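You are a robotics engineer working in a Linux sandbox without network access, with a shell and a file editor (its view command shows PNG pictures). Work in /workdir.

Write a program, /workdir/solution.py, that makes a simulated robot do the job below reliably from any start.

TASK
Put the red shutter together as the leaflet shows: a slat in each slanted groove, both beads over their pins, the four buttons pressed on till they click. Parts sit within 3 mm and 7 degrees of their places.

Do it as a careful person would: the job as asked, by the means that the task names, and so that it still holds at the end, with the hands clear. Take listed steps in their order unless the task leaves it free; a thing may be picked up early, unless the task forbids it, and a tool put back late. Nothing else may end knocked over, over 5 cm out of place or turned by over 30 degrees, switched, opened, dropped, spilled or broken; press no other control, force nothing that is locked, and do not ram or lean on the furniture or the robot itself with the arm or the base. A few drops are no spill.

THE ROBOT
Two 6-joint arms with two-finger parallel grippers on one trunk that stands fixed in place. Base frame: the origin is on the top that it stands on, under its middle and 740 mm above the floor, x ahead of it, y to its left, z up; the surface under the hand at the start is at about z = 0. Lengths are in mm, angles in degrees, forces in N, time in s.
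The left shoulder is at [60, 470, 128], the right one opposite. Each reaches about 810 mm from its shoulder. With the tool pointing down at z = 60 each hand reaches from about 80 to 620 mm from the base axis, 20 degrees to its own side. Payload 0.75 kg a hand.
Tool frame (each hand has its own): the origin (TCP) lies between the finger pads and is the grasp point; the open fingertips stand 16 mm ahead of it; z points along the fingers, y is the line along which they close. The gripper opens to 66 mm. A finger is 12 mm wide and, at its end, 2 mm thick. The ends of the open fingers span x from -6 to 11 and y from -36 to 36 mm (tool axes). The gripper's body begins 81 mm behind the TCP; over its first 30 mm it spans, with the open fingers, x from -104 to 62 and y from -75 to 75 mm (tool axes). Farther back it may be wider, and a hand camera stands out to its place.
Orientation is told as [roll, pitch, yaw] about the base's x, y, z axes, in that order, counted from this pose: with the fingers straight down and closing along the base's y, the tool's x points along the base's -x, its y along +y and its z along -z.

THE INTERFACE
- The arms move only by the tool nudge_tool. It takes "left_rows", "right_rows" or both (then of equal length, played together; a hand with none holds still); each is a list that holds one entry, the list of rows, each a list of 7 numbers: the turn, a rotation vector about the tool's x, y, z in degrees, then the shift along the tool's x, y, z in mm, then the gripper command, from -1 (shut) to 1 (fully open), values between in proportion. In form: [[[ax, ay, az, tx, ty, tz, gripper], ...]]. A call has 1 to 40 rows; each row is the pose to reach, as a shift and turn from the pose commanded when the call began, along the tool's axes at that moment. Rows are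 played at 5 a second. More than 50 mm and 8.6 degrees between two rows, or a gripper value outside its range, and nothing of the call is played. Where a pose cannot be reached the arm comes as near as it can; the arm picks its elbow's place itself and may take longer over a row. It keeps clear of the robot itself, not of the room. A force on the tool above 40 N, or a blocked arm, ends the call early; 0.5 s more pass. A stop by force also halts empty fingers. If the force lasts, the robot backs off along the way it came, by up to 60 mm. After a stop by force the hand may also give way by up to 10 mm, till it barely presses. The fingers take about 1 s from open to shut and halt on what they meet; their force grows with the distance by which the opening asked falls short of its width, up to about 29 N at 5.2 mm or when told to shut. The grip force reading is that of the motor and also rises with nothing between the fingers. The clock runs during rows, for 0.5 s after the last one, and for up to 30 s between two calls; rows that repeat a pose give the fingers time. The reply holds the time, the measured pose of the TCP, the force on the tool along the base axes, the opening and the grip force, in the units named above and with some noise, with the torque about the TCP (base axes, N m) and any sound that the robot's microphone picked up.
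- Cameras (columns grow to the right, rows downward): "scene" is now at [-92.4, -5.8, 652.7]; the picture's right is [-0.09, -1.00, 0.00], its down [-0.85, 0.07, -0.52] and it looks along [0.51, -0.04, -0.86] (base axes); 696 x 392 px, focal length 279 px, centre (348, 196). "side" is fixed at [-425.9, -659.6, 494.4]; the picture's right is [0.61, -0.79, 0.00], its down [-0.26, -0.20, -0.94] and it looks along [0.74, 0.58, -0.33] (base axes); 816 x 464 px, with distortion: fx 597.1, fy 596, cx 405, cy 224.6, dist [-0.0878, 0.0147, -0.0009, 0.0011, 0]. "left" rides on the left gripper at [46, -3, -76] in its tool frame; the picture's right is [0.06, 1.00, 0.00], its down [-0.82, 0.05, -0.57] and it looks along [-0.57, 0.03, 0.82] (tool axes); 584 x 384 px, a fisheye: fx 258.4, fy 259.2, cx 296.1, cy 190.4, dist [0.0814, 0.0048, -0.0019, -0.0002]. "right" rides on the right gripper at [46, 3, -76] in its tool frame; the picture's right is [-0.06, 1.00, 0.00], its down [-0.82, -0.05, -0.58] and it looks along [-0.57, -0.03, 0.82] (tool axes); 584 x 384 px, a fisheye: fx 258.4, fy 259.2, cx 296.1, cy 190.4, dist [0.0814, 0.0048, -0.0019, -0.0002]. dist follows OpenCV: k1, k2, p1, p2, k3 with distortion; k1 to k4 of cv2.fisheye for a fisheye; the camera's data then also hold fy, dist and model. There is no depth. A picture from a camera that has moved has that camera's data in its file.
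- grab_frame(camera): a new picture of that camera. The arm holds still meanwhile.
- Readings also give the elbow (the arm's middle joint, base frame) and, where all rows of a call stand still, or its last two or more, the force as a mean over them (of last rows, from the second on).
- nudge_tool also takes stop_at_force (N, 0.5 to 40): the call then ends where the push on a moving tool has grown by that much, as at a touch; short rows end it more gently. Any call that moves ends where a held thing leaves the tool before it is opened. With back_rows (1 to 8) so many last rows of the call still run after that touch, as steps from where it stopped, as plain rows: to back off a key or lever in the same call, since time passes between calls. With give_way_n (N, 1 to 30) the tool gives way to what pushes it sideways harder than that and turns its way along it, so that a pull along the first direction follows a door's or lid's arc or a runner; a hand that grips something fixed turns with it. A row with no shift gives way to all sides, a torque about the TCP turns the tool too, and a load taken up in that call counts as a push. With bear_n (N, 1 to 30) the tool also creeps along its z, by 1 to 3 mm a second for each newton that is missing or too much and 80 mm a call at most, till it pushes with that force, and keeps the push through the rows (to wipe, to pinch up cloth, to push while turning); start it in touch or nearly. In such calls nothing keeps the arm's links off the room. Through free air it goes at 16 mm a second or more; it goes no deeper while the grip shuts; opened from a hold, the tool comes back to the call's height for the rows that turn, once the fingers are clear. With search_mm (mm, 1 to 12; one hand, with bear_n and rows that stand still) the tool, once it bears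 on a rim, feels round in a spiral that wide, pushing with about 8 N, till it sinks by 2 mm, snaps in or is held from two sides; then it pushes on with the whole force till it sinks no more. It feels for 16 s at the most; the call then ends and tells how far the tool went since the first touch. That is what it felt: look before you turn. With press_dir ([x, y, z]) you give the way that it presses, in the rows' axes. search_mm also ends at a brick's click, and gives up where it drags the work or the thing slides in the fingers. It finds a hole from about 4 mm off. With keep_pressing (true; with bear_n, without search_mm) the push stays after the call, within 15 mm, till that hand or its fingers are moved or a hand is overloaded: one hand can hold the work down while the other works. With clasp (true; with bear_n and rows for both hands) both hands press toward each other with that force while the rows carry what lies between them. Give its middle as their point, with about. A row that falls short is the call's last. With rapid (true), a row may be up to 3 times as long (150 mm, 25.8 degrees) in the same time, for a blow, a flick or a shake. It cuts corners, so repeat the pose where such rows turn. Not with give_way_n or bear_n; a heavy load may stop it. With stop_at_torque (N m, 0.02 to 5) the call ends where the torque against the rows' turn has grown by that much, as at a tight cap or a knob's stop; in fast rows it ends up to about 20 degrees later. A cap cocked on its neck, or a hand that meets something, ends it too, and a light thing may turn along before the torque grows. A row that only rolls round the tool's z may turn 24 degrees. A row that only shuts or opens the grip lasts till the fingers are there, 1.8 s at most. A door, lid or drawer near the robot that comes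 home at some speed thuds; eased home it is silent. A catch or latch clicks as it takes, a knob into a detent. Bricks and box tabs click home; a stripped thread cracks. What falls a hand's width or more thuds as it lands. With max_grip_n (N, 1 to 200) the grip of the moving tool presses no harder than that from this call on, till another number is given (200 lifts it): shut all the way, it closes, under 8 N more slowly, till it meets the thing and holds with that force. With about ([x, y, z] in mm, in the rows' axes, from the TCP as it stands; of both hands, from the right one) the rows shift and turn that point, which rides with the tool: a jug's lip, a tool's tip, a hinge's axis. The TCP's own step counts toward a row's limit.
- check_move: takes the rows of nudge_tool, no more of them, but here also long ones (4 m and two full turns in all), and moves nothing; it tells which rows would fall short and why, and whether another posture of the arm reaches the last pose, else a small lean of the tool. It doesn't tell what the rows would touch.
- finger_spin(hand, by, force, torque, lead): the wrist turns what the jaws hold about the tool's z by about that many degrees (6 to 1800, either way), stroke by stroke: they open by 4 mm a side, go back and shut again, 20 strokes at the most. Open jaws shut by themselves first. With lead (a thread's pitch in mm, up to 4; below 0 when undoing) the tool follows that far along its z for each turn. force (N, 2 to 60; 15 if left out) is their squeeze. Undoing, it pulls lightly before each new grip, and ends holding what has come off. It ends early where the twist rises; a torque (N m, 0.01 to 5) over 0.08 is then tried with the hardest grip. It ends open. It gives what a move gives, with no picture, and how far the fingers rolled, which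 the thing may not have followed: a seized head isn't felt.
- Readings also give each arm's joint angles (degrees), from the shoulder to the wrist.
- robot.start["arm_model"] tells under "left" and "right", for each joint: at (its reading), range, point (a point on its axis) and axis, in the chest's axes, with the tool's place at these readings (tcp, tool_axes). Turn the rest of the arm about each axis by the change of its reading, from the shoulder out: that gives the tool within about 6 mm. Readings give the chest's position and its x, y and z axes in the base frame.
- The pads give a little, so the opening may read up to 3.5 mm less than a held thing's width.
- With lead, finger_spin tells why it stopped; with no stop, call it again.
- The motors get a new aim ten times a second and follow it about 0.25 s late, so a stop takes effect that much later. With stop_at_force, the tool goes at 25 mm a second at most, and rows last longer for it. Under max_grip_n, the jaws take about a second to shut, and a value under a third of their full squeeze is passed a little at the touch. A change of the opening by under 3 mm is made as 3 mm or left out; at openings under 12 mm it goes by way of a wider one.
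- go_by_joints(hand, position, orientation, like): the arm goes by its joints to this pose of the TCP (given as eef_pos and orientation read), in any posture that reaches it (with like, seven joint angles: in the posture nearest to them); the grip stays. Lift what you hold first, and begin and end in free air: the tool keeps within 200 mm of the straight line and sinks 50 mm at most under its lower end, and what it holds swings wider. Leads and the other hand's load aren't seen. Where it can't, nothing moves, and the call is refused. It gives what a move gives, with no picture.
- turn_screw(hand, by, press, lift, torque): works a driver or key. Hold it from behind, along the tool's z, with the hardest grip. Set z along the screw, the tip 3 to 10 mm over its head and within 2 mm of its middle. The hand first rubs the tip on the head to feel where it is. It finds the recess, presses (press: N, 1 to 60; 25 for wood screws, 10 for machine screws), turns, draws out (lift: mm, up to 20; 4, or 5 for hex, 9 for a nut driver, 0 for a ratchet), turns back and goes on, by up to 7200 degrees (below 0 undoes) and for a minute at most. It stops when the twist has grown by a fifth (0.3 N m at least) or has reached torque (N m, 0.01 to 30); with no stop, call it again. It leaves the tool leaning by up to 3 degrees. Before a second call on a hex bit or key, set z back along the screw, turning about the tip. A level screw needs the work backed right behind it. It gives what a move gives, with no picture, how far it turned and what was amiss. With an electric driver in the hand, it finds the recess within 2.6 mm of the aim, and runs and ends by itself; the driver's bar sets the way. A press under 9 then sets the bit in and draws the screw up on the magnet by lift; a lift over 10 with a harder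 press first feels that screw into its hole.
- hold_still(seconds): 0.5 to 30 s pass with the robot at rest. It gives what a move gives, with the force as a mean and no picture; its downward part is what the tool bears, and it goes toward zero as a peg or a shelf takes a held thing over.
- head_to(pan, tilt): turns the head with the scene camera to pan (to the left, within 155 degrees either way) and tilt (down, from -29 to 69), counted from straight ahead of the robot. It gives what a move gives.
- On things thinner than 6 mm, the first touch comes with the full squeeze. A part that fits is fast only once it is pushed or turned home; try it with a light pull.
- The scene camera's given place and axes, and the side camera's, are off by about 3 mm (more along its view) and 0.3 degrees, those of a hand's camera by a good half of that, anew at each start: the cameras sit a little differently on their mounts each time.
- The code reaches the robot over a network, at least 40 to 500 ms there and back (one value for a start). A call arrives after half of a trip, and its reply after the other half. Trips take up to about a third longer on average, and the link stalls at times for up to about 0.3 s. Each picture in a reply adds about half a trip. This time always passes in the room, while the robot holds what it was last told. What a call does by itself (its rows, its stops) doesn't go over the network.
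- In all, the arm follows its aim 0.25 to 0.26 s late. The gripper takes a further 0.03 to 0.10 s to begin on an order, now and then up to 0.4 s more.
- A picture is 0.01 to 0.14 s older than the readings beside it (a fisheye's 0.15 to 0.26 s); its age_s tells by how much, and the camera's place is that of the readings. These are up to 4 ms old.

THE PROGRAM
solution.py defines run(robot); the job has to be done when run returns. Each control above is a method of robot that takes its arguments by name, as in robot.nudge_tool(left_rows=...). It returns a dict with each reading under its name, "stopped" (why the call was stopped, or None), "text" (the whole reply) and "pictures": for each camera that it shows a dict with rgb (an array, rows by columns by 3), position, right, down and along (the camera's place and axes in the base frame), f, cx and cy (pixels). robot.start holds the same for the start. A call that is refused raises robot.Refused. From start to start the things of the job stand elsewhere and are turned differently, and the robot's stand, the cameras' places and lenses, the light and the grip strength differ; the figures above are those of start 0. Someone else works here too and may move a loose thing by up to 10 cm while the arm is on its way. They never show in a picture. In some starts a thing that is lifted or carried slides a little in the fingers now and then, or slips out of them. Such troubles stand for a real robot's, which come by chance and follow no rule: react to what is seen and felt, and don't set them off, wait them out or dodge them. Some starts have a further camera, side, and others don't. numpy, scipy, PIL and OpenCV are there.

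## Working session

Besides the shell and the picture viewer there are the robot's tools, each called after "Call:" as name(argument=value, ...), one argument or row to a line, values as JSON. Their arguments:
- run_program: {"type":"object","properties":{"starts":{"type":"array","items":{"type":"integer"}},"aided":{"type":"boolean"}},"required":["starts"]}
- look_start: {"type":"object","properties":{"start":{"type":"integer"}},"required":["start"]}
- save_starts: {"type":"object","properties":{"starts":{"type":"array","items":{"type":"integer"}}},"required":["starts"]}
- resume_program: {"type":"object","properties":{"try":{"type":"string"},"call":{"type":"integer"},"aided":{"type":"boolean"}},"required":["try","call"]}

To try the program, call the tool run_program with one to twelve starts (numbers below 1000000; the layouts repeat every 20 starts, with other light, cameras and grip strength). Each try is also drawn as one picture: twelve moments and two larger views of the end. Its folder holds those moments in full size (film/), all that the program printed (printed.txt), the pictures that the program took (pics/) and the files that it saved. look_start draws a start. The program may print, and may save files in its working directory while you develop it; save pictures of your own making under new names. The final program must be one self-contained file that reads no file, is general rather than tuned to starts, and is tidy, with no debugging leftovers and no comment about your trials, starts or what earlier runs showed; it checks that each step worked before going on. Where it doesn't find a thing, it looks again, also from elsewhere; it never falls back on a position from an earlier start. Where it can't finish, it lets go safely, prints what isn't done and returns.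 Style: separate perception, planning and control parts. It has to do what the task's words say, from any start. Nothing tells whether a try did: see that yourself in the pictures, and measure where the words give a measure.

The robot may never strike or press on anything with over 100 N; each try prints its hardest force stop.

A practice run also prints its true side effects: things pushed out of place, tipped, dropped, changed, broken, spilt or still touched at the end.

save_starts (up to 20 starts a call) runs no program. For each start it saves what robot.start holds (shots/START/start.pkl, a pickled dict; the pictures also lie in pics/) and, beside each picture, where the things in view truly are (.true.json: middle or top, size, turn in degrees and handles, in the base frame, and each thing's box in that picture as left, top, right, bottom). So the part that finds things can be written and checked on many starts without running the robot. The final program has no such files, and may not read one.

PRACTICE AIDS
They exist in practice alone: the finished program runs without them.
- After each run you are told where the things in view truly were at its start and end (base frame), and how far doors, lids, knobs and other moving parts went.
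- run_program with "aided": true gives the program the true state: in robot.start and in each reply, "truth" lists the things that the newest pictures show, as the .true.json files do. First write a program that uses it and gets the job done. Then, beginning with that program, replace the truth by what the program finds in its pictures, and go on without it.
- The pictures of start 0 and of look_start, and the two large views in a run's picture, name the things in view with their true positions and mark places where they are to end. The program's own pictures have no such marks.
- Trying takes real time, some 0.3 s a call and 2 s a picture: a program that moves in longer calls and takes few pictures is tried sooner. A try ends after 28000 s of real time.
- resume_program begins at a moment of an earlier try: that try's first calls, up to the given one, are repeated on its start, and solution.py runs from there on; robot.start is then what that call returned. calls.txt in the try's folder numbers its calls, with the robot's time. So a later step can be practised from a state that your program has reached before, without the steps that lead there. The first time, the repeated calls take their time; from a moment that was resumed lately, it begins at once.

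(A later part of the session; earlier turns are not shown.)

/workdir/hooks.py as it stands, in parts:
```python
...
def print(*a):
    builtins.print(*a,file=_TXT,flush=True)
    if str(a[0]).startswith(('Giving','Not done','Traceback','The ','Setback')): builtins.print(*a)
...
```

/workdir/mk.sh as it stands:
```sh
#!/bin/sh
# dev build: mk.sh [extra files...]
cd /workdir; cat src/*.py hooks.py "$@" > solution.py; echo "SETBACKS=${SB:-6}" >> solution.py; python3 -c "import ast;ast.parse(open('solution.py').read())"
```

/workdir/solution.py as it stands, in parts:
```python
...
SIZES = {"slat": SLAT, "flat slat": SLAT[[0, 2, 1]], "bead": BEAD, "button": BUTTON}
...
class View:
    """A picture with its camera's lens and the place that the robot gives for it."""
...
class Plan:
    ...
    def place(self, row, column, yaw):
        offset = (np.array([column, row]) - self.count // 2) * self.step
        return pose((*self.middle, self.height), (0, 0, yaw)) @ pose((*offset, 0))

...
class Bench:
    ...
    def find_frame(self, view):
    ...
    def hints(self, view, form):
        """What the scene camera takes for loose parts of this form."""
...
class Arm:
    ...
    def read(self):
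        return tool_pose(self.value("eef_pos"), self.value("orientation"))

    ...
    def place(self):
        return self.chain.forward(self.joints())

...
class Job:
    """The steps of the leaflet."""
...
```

Call:
run_program(
  starts=[25,29,33,37],
)

```text
start 25: the program ran to its end; ended at 0 s after 0 calls; force stops 0; side effects: none; picture: runs/025_start25/film.png
truly, at the start (base frame, mm): shutter slat middle [270.0, 324.0, 24.0], turned -90.0 degrees; shutter slat middle [261.0, 291.0, 24.0], turned -90.0 degrees; shutter slat middle [253.0, 259.0, 24.0], turned -90.0 degrees; shutter slat middle [244.0, 226.0, 24.0], turned -90.0 degrees; shutter slat middle [236.0, 193.0, 24.0], turned -90.0 degrees; shutter slat middle [270.0, -382.0, 24.0], turned -90.0 degrees; shutter slat middle [279.0, -415.0, 24.0], turned -90.0 degrees; shutter slat middle [288.0, -448.0, 24.0], turned -90.0 degrees; shutter slat middle [297.0, -481.0, 24.0], turned -90.0 degrees; cover bead middle [91.0, -102.0, 17.0], turned -89.0 degrees; cover bead middle [140.0, -101.0, 17.0], turned -89.0 degrees; wooden button middle [-38.0, -97.0, 8.0], turned -52.0 degrees; wooden button middle [117.0, 274.0, 8.0], turned -34.0 degrees; wooden button middle [248.0, -316.0, 8.0], turned 166.0 degrees; wooden button middle [117.0, -369.0, 8.0], turned -14.0 degrees; red shutter frame middle [290.0, -80.0, 40.0], turned -90.0 degrees
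truly, at the end (base frame, mm): shutter slat middle [270.0, 324.0, 24.0], turned -90.0 degrees; shutter slat middle [261.0, 291.0, 24.0], turned -90.0 degrees; shutter slat middle [253.0, 259.0, 24.0], turned -90.0 degrees; shutter slat middle [244.0, 226.0, 24.0], turned -90.0 degrees; shutter slat middle [236.0, 193.0, 24.0], turned -90.0 degrees; shutter slat middle [270.0, -382.0, 24.0], turned -90.0 degrees; shutter slat middle [279.0, -415.0, 24.0], turned -90.0 degrees; shutter slat middle [288.0, -448.0, 24.0], turned -90.0 degrees; shutter slat middle [297.0, -481.0, 24.0], turned -90.0 degrees; cover bead middle [91.0, -102.0, 17.0], turned -89.0 degrees; cover bead middle [140.0, -101.0, 17.0], turned -89.0 degrees; wooden button middle [-38.0, -97.0, 8.0], turned -52.0 degrees; wooden button middle [117.0, 274.0, 8.0], turned -34.0 degrees; wooden button middle [248.0, -316.0, 8.0], turned 166.0 degrees; wooden button middle [117.0, -369.0, 8.0], turned -14.0 degrees; red shutter frame middle [290.0, -80.0, 40.0], turned -90.0 degrees
Traceback (most recent call last):
  File "solution.py", line 1795, in run
    try: (go if 'go' in globals() else _run)(robot)
         ~~~~~~~~~~~~~~~~~~~~~~~~~~~~~~~~~~~^^^^^^^
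  File "solution.py", line 1710, in run
    job.assemble()
    ~~~~~~~~~~~~^^
  File "solution.py", line 1674, in assemble
    self.prepare()
    ~~~~~~~~~~~~^^
  File "solution.py", line 1420, in prepare
    while not self.bench.find_frame(view):
              ~~~~~~~~~~~~~~~~~~~~~^^^^^^
  File "solution.py", line 580, in find_frame
    fit = fit_in(view, FRAME_SHAPE, rough, [6, 6, 3, 0.4, 0.4, 2], (5, 3, 2))
  File "solution.py", line 1748, in fit_in
    f=_fit_in(view,shape,place,*a,**k); LOG.append(f.rec+(place,)); LAST.setdefault('fits',[]).append('%d/%.2f'%(f.count,f.share)+('/%.2f'%f.fair)*(f.fair!=f.share)); return f
                                                                                                                                  ~~~~~~~~~~~~~~~~^^~~~~~~~~~~~~~~~~
TypeError: can't multiply sequence by non-int of type 'numpy.bool'

start 29: the program ran to its end; ended at 0 s after 0 calls; force stops 0; side effects: none; picture: runs/025_start29/film.png
truly, at the start (base frame, mm): shutter slat middle [372.0, 379.0, 24.0], turned 0.0 degrees; shutter slat middle [375.0, 345.0, 24.0], turned 0.0 degrees; shutter slat middle [378.0, 312.0, 24.0], turned 0.0 degrees; shutter slat middle [382.0, 278.0, 24.0], turned 0.0 degrees; shutter slat middle [385.0, 244.0, 24.0], turned 0.0 degrees; shutter slat middle [425.0, -316.0, 24.0], turned 0.0 degrees; shutter slat middle [441.0, -345.0, 24.0], turned 0.0 degrees; shutter slat middle [458.0, -375.0, 24.0], turned 0.0 degrees; shutter slat middle [474.0, -405.0, 24.0], turned 0.0 degrees; cover bead middle [156.0, -66.0, 17.0], turned -91.0 degrees; cover bead middle [205.0, -66.0, 17.0], turned -91.0 degrees; wooden button middle [83.0, 126.0, 8.0], turned 13.0 degrees; wooden button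 middle [221.0, 281.0, 8.0], turned 124.0 degrees; wooden button middle [73.0, -91.0, 8.0], turned -157.0 degrees; wooden button middle [248.0, -359.0, 8.0], turned 60.0 degrees; slat comb middle [378.0, 312.0, 9.0], turned -84.0 degrees
truly, at the end (base frame, mm): shutter slat middle [372.0, 379.0, 24.0], turned 0.0 degrees; shutter slat middle [375.0, 345.0, 24.0], turned 0.0 degrees; shutter slat middle [378.0, 312.0, 24.0], turned 0.0 degrees; shutter slat middle [382.0, 278.0, 24.0], turned 0.0 degrees; shutter slat middle [385.0, 244.0, 24.0], turned 0.0 degrees; shutter slat middle [425.0, -316.0, 24.0], turned 0.0 degrees; shutter slat middle [441.0, -345.0, 24.0], turned 0.0 degrees; shutter slat middle [458.0, -375.0, 24.0], turned 0.0 degrees; shutter slat middle [474.0, -405.0, 24.0], turned 0.0 degrees; cover bead middle [156.0, -66.0, 17.0], turned -91.0 degrees; cover bead middle [205.0, -66.0, 17.0], turned -91.0 degrees; wooden button middle [83.0, 126.0, 8.0], turned 13.0 degrees; wooden button middle [221.0, 281.0, 8.0], turned 124.0 degrees; wooden button middle [73.0, -91.0, 8.0], turned -157.0 degrees; wooden button middle [248.0, -359.0, 8.0], turned 60.0 degrees; slat comb middle [378.0, 312.0, 9.0], turned -84.0 degrees
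Traceback (most recent call last):
  File "solution.py", line 1795, in run
    try: (go if 'go' in globals() else _run)(robot)
         ~~~~~~~~~~~~~~~~~~~~~~~~~~~~~~~~~~~^^^^^^^
  File "solution.py", line 1710, in run
    job.assemble()
    ~~~~~~~~~~~~^^
  File "solution.py", line 1674, in assemble
    self.prepare()
    ~~~~~~~~~~~~^^
  File "solution.py", line 1420, in prepare
    while not self.bench.find_frame(view):
              ~~~~~~~~~~~~~~~~~~~~~^^^^^^
  File "solution.py", line 580, in find_frame
    fit = fit_in(view, FRAME_SHAPE, rough, [6, 6, 3, 0.4, 0.4, 2], (5, 3, 2))
  File "solution.py", line 1748, in fit_in
    f=_fit_in(view,shape,place,*a,**k); LOG.append(f.rec+(place,)); LAST.setdefault('fits',[]).append('%d/%.2f'%(f.count,f.share)+('/%.2f'%f.fair)*(f.fair!=f.share)); return f
                                                                                                                                  ~~~~~~~~~~~~~~~~^^~~~~~~~~~~~~~~~~
TypeError: can't multiply sequence by non-int of type 'numpy.bool'

start 33: the program ran to its end; ended at 0 s after 0 calls; force stops 0; side effects: none; picture: runs/025_start33/film.png
truly, at the start (base frame, mm): shutter slat middle [316.0, 356.0, 24.0], turned -90.0 degrees; shutter slat middle [314.0, 322.0, 24.0], turned -90.0 degrees; shutter slat middle [312.0, 288.0, 24.0], turned -90.0 degrees; shutter slat middle [310.0, 254.0, 24.0], turned -90.0 degrees; shutter slat middle [308.0, 220.0, 24.0], turned -90.0 degrees; shutter slat middle [466.0, -321.0, 24.0], turned -90.0 degrees; shutter slat middle [463.0, -355.0, 24.0], turned -90.0 degrees; shutter slat middle [461.0, -388.0, 24.0], turned -90.0 degrees; shutter slat middle [458.0, -422.0, 24.0], turned -90.0 degrees; cover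 bead middle [187.0, -88.0, 17.0], turned -97.0 degrees; cover bead middle [236.0, -94.0, 17.0], turned -97.0 degrees; wooden button middle [186.0, 282.0, 8.0], turned 161.0 degrees; wooden button middle [291.0, 452.0, 8.0], turned -151.0 degrees; wooden button middle [253.0, -312.0, 8.0], turned -169.0 degrees; wooden button middle [115.0, -365.0, 8.0], turned 146.0 degrees; red shutter frame middle [390.0, -30.0, 40.0], turned -90.0 degrees
truly, at the end (base frame, mm): shutter slat middle [316.0, 356.0, 24.0], turned -90.0 degrees; shutter slat middle [314.0, 322.0, 24.0], turned -90.0 degrees; shutter slat middle [312.0, 288.0, 24.0], turned -90.0 degrees; shutter slat middle [310.0, 254.0, 24.0], turned -90.0 degrees; shutter slat middle [308.0, 220.0, 24.0], turned -90.0 degrees; shutter slat middle [466.0, -321.0, 24.0], turned -90.0 degrees; shutter slat middle [463.0, -355.0, 24.0], turned -90.0 degrees; shutter slat middle [461.0, -388.0, 24.0], turned -90.0 degrees; shutter slat middle [458.0, -422.0, 24.0], turned -90.0 degrees; cover bead middle [187.0, -88.0, 17.0], turned -97.0 degrees; cover bead middle [236.0, -94.0, 17.0], turned -97.0 degrees; wooden button middle [186.0, 282.0, 8.0], turned 161.0 degrees; wooden button middle [291.0, 452.0, 8.0], turned -151.0 degrees; wooden button middle [253.0, -312.0, 8.0], turned -169.0 degrees; wooden button middle [115.0, -365.0, 8.0], turned 146.0 degrees; red shutter frame middle [390.0, -30.0, 40.0], turned -90.0 degrees
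Traceback (most recent call last):
  File "solution.py", line 1795, in run
    try: (go if 'go' in globals() else _run)(robot)
         ~~~~~~~~~~~~~~~~~~~~~~~~~~~~~~~~~~~^^^^^^^
  File "solution.py", line 1710, in run
    job.assemble()
    ~~~~~~~~~~~~^^
  File "solution.py", line 1674, in assemble
    self.prepare()
    ~~~~~~~~~~~~^^
  File "solution.py", line 1420, in prepare
    while not self.bench.find_frame(view):
              ~~~~~~~~~~~~~~~~~~~~~^^^^^^
  File "solution.py", line 580, in find_frame
    fit = fit_in(view, FRAME_SHAPE, rough, [6, 6, 3, 0.4, 0.4, 2], (5, 3, 2))
  File "solution.py", line 1748, in fit_in
    f=_fit_in(view,shape,place,*a,**k); LOG.append(f.rec+(place,)); LAST.setdefault('fits',[]).append('%d/%.2f'%(f.count,f.share)+('/%.2f'%f.fair)*(f.fair!=f.share)); return f
                                                                                                                                  ~~~~~~~~~~~~~~~~^^~~~~~~~~~~~~~~~~
TypeError: can't multiply sequence by non-int of type 'numpy.bool'

start 37: the program ran to its end; ended at 0 s after 0 calls; force stops 0; side effects: none; picture: runs/025_start37/film.png
truly, at the start (base frame, mm): shutter slat middle [464.0, 342.0, 24.0], turned 0.0 degrees; shutter slat middle [470.0, 308.0, 24.0], turned 0.0 degrees; shutter slat middle [476.0, 275.0, 24.0], turned 0.0 degrees; shutter slat middle [482.0, 242.0, 24.0], turned 0.0 degrees; shutter slat middle [489.0, 208.0, 24.0], turned 0.0 degrees; shutter slat middle [465.0, -379.0, 24.0], turned 0.0 degrees; shutter slat middle [446.0, -407.0, 24.0], turned 0.0 degrees; shutter slat middle [426.0, -435.0, 24.0], turned 0.0 degrees; shutter slat middle [407.0, -463.0, 24.0], turned 0.0 degrees; cover bead middle [169.0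, -106.0, 17.0], turned -91.0 degrees; cover bead middle [218.0, -107.0, 17.0], turned -91.0 degrees; wooden button middle [249.0, 100.0, 8.0], turned -165.0 degrees; wooden button middle [283.0, 404.0, 8.0], turned 144.0 degrees; wooden button middle [192.0, -313.0, 8.0], turned -161.0 degrees; wooden button middle [247.0, -401.0, 8.0], turned 91.0 degrees; red shutter frame middle [390.0, -80.0, 40.0], turned -90.0 degrees
truly, at the end (base frame, mm): shutter slat middle [464.0, 342.0, 24.0], turned 0.0 degrees; shutter slat middle [470.0, 308.0, 24.0], turned 0.0 degrees; shutter slat middle [476.0, 275.0, 24.0], turned 0.0 degrees; shutter slat middle [482.0, 242.0, 24.0], turned 0.0 degrees; shutter slat middle [489.0, 208.0, 24.0], turned 0.0 degrees; shutter slat middle [465.0, -379.0, 24.0], turned 0.0 degrees; shutter slat middle [446.0, -407.0, 24.0], turned 0.0 degrees; shutter slat middle [426.0, -435.0, 24.0], turned 0.0 degrees; shutter slat middle [407.0, -463.0, 24.0], turned 0.0 degrees; cover bead middle [169.0, -106.0, 17.0], turned -91.0 degrees; cover bead middle [218.0, -107.0, 17.0], turned -91.0 degrees; wooden button middle [249.0, 100.0, 8.0], turned -165.0 degrees; wooden button middle [283.0, 404.0, 8.0], turned 144.0 degrees; wooden button middle [192.0, -313.0, 8.0], turned -161.0 degrees; wooden button middle [247.0, -401.0, 8.0], turned 91.0 degrees; red shutter frame middle [390.0, -80.0, 40.0], turned -90.0 degrees
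Traceback (most recent call last):
  File "solution.py", line 1795, in run
    try: (go if 'go' in globals() else _run)(robot)
         ~~~~~~~~~~~~~~~~~~~~~~~~~~~~~~~~~~~^^^^^^^
  File "solution.py", line 1710, in run
    job.assemble()
    ~~~~~~~~~~~~^^
  File "solution.py", line 1674, in assemble
    self.prepare()
    ~~~~~~~~~~~~^^
  File "solution.py", line 1420, in prepare
    while not self.bench.find_frame(view):
              ~~~~~~~~~~~~~~~~~~~~~^^^^^^
  File "solution.py", line 580, in find_frame
    fit = fit_in(view, FRAME_SHAPE, rough, [6, 6, 3, 0.4, 0.4, 2], (5, 3, 2))
  File "solution.py", line 1748, in fit_in
    f=_fit_in(view,shape,place,*a,**k); LOG.append(f.rec+(place,)); LAST.setdefault('fits',[]).append('%d/%.2f'%(f.count,f.share)+('/%.2f'%f.fair)*(f.fair!=f.share)); return f
                                                                                                                                  ~~~~~~~~~~~~~~~~^^~~~~~~~~~~~~~~~~
TypeError: can't multiply sequence by non-int of type 'numpy.bool'
```

```bash
cd /workdir && sed -i "s/\*(f.fair!=f.share))/*bool(f.fair!=f.share))/" hooks.py && SB=12 ./mk.sh && cat > smoke.py <<'E'
import os,truth; os.chdir('/tmp')
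exec(open('/workdir/solution.py').read())
class R:
    class Refused(Exception): pass
    start=truth.start(5)
J=Job(R()); v=View(R.start['pictures']['scene']); assert J.bench.find_frame(v)
for form in SIZES: builtins.print(form,[p.place[:3,3].round().tolist() for p in J.bench.hints(v,form)][:12])
E
time python3 smoke.py; python3 -m pyflakes solution.py 2>&1 | head
```

```text
slat [[281.0, -416.0, 24.0], [292.0, -449.0, 24.0], [245.0, 223.0, 24.0], [263.0, 288.0, 24.0], [254.0, 256.0, 24.0], [272.0, -383.0, 24.0], [237.0, 190.0, 24.0], [272.0, 321.0, 24.0], [301.0, -483.0, 24.0], [382.0, -372.0, 24.0], [180.0, -495.0, 24.0], [401.0, -401.0, 24.0]]
flat slat [[-23.0, 552.0, 24.0], [-47.0, -552.0, 24.0], [5.0, -553.0, 46.0], [-26.0, 568.0, 4.0], [5.0, 550.0, 46.0], [-52.0, -589.0, 4.0], [251.0, 196.0, 4.0], [286.0, -401.0, 4.0], [277.0, -387.0, 24.0], [264.0, -373.0, 46.0], [241.0, 189.0, 24.0], [231.0, 183.0, 46.0]]
bead [[139.0, -102.0, 16.0], [97.0, -105.0, 16.0]]
button [[120.0, 272.0, 8.0], [120.0, -372.0, 8.0], [-36.0, -98.0, 8.0], [96.0, 158.0, 8.0], [254.0, -324.0, 8.0], [360.0, 322.0, 8.0]]
python3.13: No module named pyflakes
real	0m21.085s
user	0m20.085s
sys	0m1.927s
```

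Call:
run_program(
  starts=[25,29,33,37],
)

```text
start 25: the program ran to its end; ended at 987 s after 444 calls; force stops 0; side effects: none; picture: runs/026_start25/film.png
truly, at the start (base frame, mm): shutter slat middle [270.0, 324.0, 24.0], turned -90.0 degrees; shutter slat middle [261.0, 291.0, 24.0], turned -90.0 degrees; shutter slat middle [253.0, 259.0, 24.0], turned -90.0 degrees; shutter slat middle [244.0, 226.0, 24.0], turned -90.0 degrees; shutter slat middle [236.0, 193.0, 24.0], turned -90.0 degrees; shutter slat middle [270.0, -382.0, 24.0], turned -90.0 degrees; shutter slat middle [279.0, -415.0, 24.0], turned -90.0 degrees; shutter slat middle [288.0, -448.0, 24.0], turned -90.0 degrees; shutter slat middle [297.0, -481.0, 24.0], turned -90.0 degrees; cover bead middle [91.0, -102.0, 17.0], turned -89.0 degrees; cover bead middle [140.0, -101.0, 17.0], turned -89.0 degrees; wooden button middle [-38.0, -97.0, 8.0], turned -52.0 degrees; wooden button middle [117.0, 274.0, 8.0], turned -34.0 degrees; wooden button middle [248.0, -316.0, 8.0], turned 166.0 degrees; wooden button middle [117.0, -369.0, 8.0], turned -14.0 degrees; red shutter frame middle [290.0, -80.0, 40.0], turned -90.0 degrees
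truly, at the end (base frame, mm): shutter slat middle [291.0, -56.0, 32.0], turned -90.0 degrees; shutter slat middle [291.0, -23.0, 32.0], turned -90.0 degrees; shutter slat middle [291.0, 10.0, 32.0], turned -90.0 degrees; shutter slat middle [290.0, 43.0, 32.0], turned -90.0 degrees; shutter slat middle [290.0, 76.0, 32.0], turned -90.0 degrees; shutter slat middle [291.0, -188.0, 32.0], turned 90.0 degrees; shutter slat middle [291.0, -155.0, 32.0], turned 90.0 degrees; shutter slat middle [290.0, -122.0, 32.0], turned 90.0 degrees; shutter slat middle [291.0, -89.0, 32.0], turned 90.0 degrees; cover bead middle [376.0, -80.0, 56.0], turned -90.0 degrees; cover bead middle [205.0, -79.0, 56.0], turned -90.0 degrees; wooden button middle [204.0, 51.0, 68.0], turned 128.0 degrees; wooden button middle [376.0, 51.0, 68.0], turned 7.0 degrees; wooden button middle [376.0, -209.0, 68.0], turned 128.0 degrees; wooden button middle [204.0, -209.0, 68.0], turned -5.0 degrees; slat comb middle [284.0, -432.0, 9.0], turned -75.0 degrees
Setback: a slat missed its seat.
Setback: a button is not where it was.
Setback: an arm was stopped on its way.

start 29: the program ran to its end; ended at 1893 s after 580 calls; force stops 0; side effects: none; picture: runs/026_start29/film.png
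truly, at the start (base frame, mm): shutter slat middle [372.0, 379.0, 24.0], turned 0.0 degrees; shutter slat middle [375.0, 345.0, 24.0], turned 0.0 degrees; shutter slat middle [378.0, 312.0, 24.0], turned 0.0 degrees; shutter slat middle [382.0, 278.0, 24.0], turned 0.0 degrees; shutter slat middle [385.0, 244.0, 24.0], turned 0.0 degrees; shutter slat middle [425.0, -316.0, 24.0], turned 0.0 degrees; shutter slat middle [441.0, -345.0, 24.0], turned 0.0 degrees; shutter slat middle [458.0, -375.0, 24.0], turned 0.0 degrees; shutter slat middle [474.0, -405.0, 24.0], turned 0.0 degrees; cover bead middle [156.0, -66.0, 17.0], turned -91.0 degrees; cover bead middle [205.0, -66.0, 17.0], turned -91.0 degrees; wooden button middle [83.0, 126.0, 8.0], turned 13.0 degrees; wooden button middle [221.0, 281.0, 8.0], turned 124.0 degrees; wooden button middle [73.0, -91.0, 8.0], turned -157.0 degrees; wooden button middle [248.0, -359.0, 8.0], turned 60.0 degrees; slat comb middle [378.0, 312.0, 9.0], turned -84.0 degrees
truly, at the end (base frame, mm): shutter slat middle [340.0, -5.0, 32.0], turned -90.0 degrees; shutter slat middle [340.0, 28.0, 32.0], turned -90.0 degrees; shutter slat middle [340.0, 61.0, 32.0], turned -90.0 degrees; shutter slat middle [340.0, 94.0, 32.0], turned -90.0 degrees; shutter slat middle [340.0, 127.0, 32.0], turned 90.0 degrees; shutter slat middle [340.0, -104.0, 32.0], turned 90.0 degrees; shutter slat middle [341.0, -137.0, 32.0], turned 90.0 degrees; shutter slat middle [341.0, -71.0, 32.0], turned 90.0 degrees; shutter slat middle [340.0, -38.0, 32.0], turned 90.0 degrees; cover bead middle [426.0, -29.0, 56.0], turned -90.0 degrees; cover bead middle [255.0, -30.0, 56.0], turned -90.0 degrees; wooden button middle [254.0, 101.0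, 68.0], turned 30.0 degrees; wooden button middle [426.0, 101.0, 68.0], turned 120.0 degrees; wooden button middle [255.0, -159.0, 68.0], turned 179.0 degrees; wooden button middle [248.0, -359.0, 8.0], turned 60.0 degrees; slat comb middle [378.0, 312.0, 9.0], turned -84.0 degrees
Setback: a slat is not where it was.
Setback: a slat is not where it was.
Setback: a slat had to be pushed home.
Setback: a slat is not where it was.
Setback: a slat had to be pushed home.
Setback: a slat had to be pushed home.
Setback: a slat had to be pushed home.
Giving up: a button is not to be found.
Not done: 1 of 4 buttons are not in place.

start 33: the program ran to its end; ended at 1038 s after 454 calls; force stops 0; side effects: none; picture: runs/026_start33/film.png
truly, at the start (base frame, mm): shutter slat middle [316.0, 356.0, 24.0], turned -90.0 degrees; shutter slat middle [314.0, 322.0, 24.0], turned -90.0 degrees; shutter slat middle [312.0, 288.0, 24.0], turned -90.0 degrees; shutter slat middle [310.0, 254.0, 24.0], turned -90.0 degrees; shutter slat middle [308.0, 220.0, 24.0], turned -90.0 degrees; shutter slat middle [466.0, -321.0, 24.0], turned -90.0 degrees; shutter slat middle [463.0, -355.0, 24.0], turned -90.0 degrees; shutter slat middle [461.0, -388.0, 24.0], turned -90.0 degrees; shutter slat middle [458.0, -422.0, 24.0], turned -90.0 degrees; cover bead middle [187.0, -88.0, 17.0], turned -97.0 degrees; cover bead middle [236.0, -94.0, 17.0], turned -97.0 degrees; wooden button middle [186.0, 282.0, 8.0], turned 161.0 degrees; wooden button middle [291.0, 452.0, 8.0], turned -151.0 degrees; wooden button middle [253.0, -312.0, 8.0], turned -169.0 degrees; wooden button middle [115.0, -365.0, 8.0], turned 146.0 degrees; red shutter frame middle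 [390.0, -30.0, 40.0], turned -90.0 degrees
truly, at the end (base frame, mm): shutter slat middle [391.0, -6.0, 32.0], turned -90.0 degrees; shutter slat middle [390.0, 27.0, 32.0], turned -90.0 degrees; shutter slat middle [390.0, 60.0, 32.0], turned -90.0 degrees; shutter slat middle [390.0, 93.0, 32.0], turned -90.0 degrees; shutter slat middle [390.0, 126.0, 32.0], turned -90.0 degrees; shutter slat middle [390.0, -39.0, 32.0], turned 90.0 degrees; shutter slat middle [390.0, -72.0, 32.0], turned 90.0 degrees; shutter slat middle [390.0, -105.0, 32.0], turned 90.0 degrees; shutter slat middle [390.0, -138.0, 32.0], turned 90.0 degrees; cover bead middle [304.0, -30.0, 56.0], turned -90.0 degrees; cover bead middle [476.0, -30.0, 56.0], turned -90.0 degrees; wooden button middle [304.0, 101.0, 68.0], turned 158.0 degrees; wooden button middle [476.0, 101.0, 68.0], turned 161.0 degrees; wooden button middle [476.0, -159.0, 68.0], turned -160.0 degrees; wooden button middle [304.0, -159.0, 68.0], turned 125.0 degrees; slat comb middle [312.0, 287.0, 9.0], turned -94.0 degrees
Setback: a slat had to be pushed home.
Setback: a slat had to be pushed home.
Setback: a button is not where it was.
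Setback: a button missed its seat.

start 37: the program ran to its end; ended at 887 s after 400 calls; force stops 0; side effects: none; picture: runs/026_start37/film.png
truly, at the start (base frame, mm): shutter slat middle [464.0, 342.0, 24.0], turned 0.0 degrees; shutter slat middle [470.0, 308.0, 24.0], turned 0.0 degrees; shutter slat middle [476.0, 275.0, 24.0], turned 0.0 degrees; shutter slat middle [482.0, 242.0, 24.0], turned 0.0 degrees; shutter slat middle [489.0, 208.0, 24.0], turned 0.0 degrees; shutter slat middle [465.0, -379.0, 24.0], turned 0.0 degrees; shutter slat middle [446.0, -407.0, 24.0], turned 0.0 degrees; shutter slat middle [426.0, -435.0, 24.0], turned 0.0 degrees; shutter slat middle [407.0, -463.0, 24.0], turned 0.0 degrees; cover bead middle [169.0, -106.0, 17.0], turned -91.0 degrees; cover bead middle [218.0, -107.0, 17.0], turned -91.0 degrees; wooden button middle [249.0, 100.0, 8.0], turned -165.0 degrees; wooden button middle [283.0, 404.0, 8.0], turned 144.0 degrees; wooden button middle [192.0, -313.0, 8.0], turned -161.0 degrees; wooden button middle [247.0, -401.0, 8.0], turned 91.0 degrees; red shutter frame middle [390.0, -80.0, 40.0], turned -90.0 degrees
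truly, at the end (base frame, mm): shutter slat middle [391.0, -56.0, 32.0], turned -90.0 degrees; shutter slat middle [391.0, -23.0, 32.0], turned -90.0 degrees; shutter slat middle [390.0, 10.0, 32.0], turned -90.0 degrees; shutter slat middle [391.0, 43.0, 32.0], turned -90.0 degrees; shutter slat middle [391.0, 76.0, 32.0], turned -90.0 degrees; shutter slat middle [390.0, -89.0, 32.0], turned 90.0 degrees; shutter slat middle [391.0, -122.0, 32.0], turned 90.0 degrees; shutter slat middle [390.0, -155.0, 32.0], turned 90.0 degrees; shutter slat middle [390.0, -188.0, 32.0], turned 90.0 degrees; cover bead middle [476.0, -80.0, 56.0], turned -90.0 degrees; cover bead middle [304.0, -79.0, 56.0], turned -90.0 degrees; wooden button middle [477.0, 50.0, 68.0], turned -128.0 degrees; wooden button middle [305.0, 51.0, 68.0], turned 100.0 degrees; wooden button middle [304.0, -209.0, 68.0], turned -161.0 degrees; wooden button middle [476.0, -210.0, 68.0], turned 110.0 degrees; slat comb middle [436.0, -421.0, 9.0], turned -125.0 degrees
Setback: a button is not where it was.
```

```bash
cd /workdir && ls && wc -l src/*.py && ls runs | tail -20
```

```text
bak
base_dev.py
dev.py
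e1.py
e2.py
e3.py
e4.py
ed.py
exp1.py
exp10.py
exp11.py
exp12.py
exp13.py
exp14.py
exp2.py
exp3.py
exp4.py
exp5.py
exp6.py
exp7.py
exp8.py
exp9.py
geo.py
hooks.py
kin1.py
meas1.py
meas2.py
mk.sh
mkres.py
off.py
pics
plot.py
replay.py
res.py
runs
sheet.py
shots
smoke.py
solution.py
src
start0
t1.py
t10.py
t11.py
t12.py
t13.py
t14.py
t15.py
t16.py
t17.py
t18.py
t19.py
t2.py
t20.py
t21.py
t22.py
t23.py
t24.py
t25.py
t26.py
t27.py
t28.py
t29.py
t3.py
t30.py
t31.py
t32.py
t33.py
t34.py
t35.py
t36.py
t37.py
t38.py
t4.py
t40.py
t41.py
t42.py
t5.py
t6.py
t7.py
t8.py
t9.py
truth.py
v
    9 src/00_head.py
  126 src/a_geometry.py
   35 src/b_parts.py
  199 src/c_vision.py
   40 src/d_shapes.py
   94 src/d_x_search.py
  201 src/d_y_bench.py
  148 src/e_kinematics.py
  137 src/f_planning.py
  185 src/f_z_plans.py
  168 src/g_arm.py
  372 src/h_job.py
 1714 total
024_start21
024_start22
024_start23
024_start24
024_start25
024_start27
024_start28
024_start29
024_start33
024_start36
024_start37
024_start38
025_start25
025_start29
025_start33
025_start37
026_start25
026_start29
026_start33
026_start37
```

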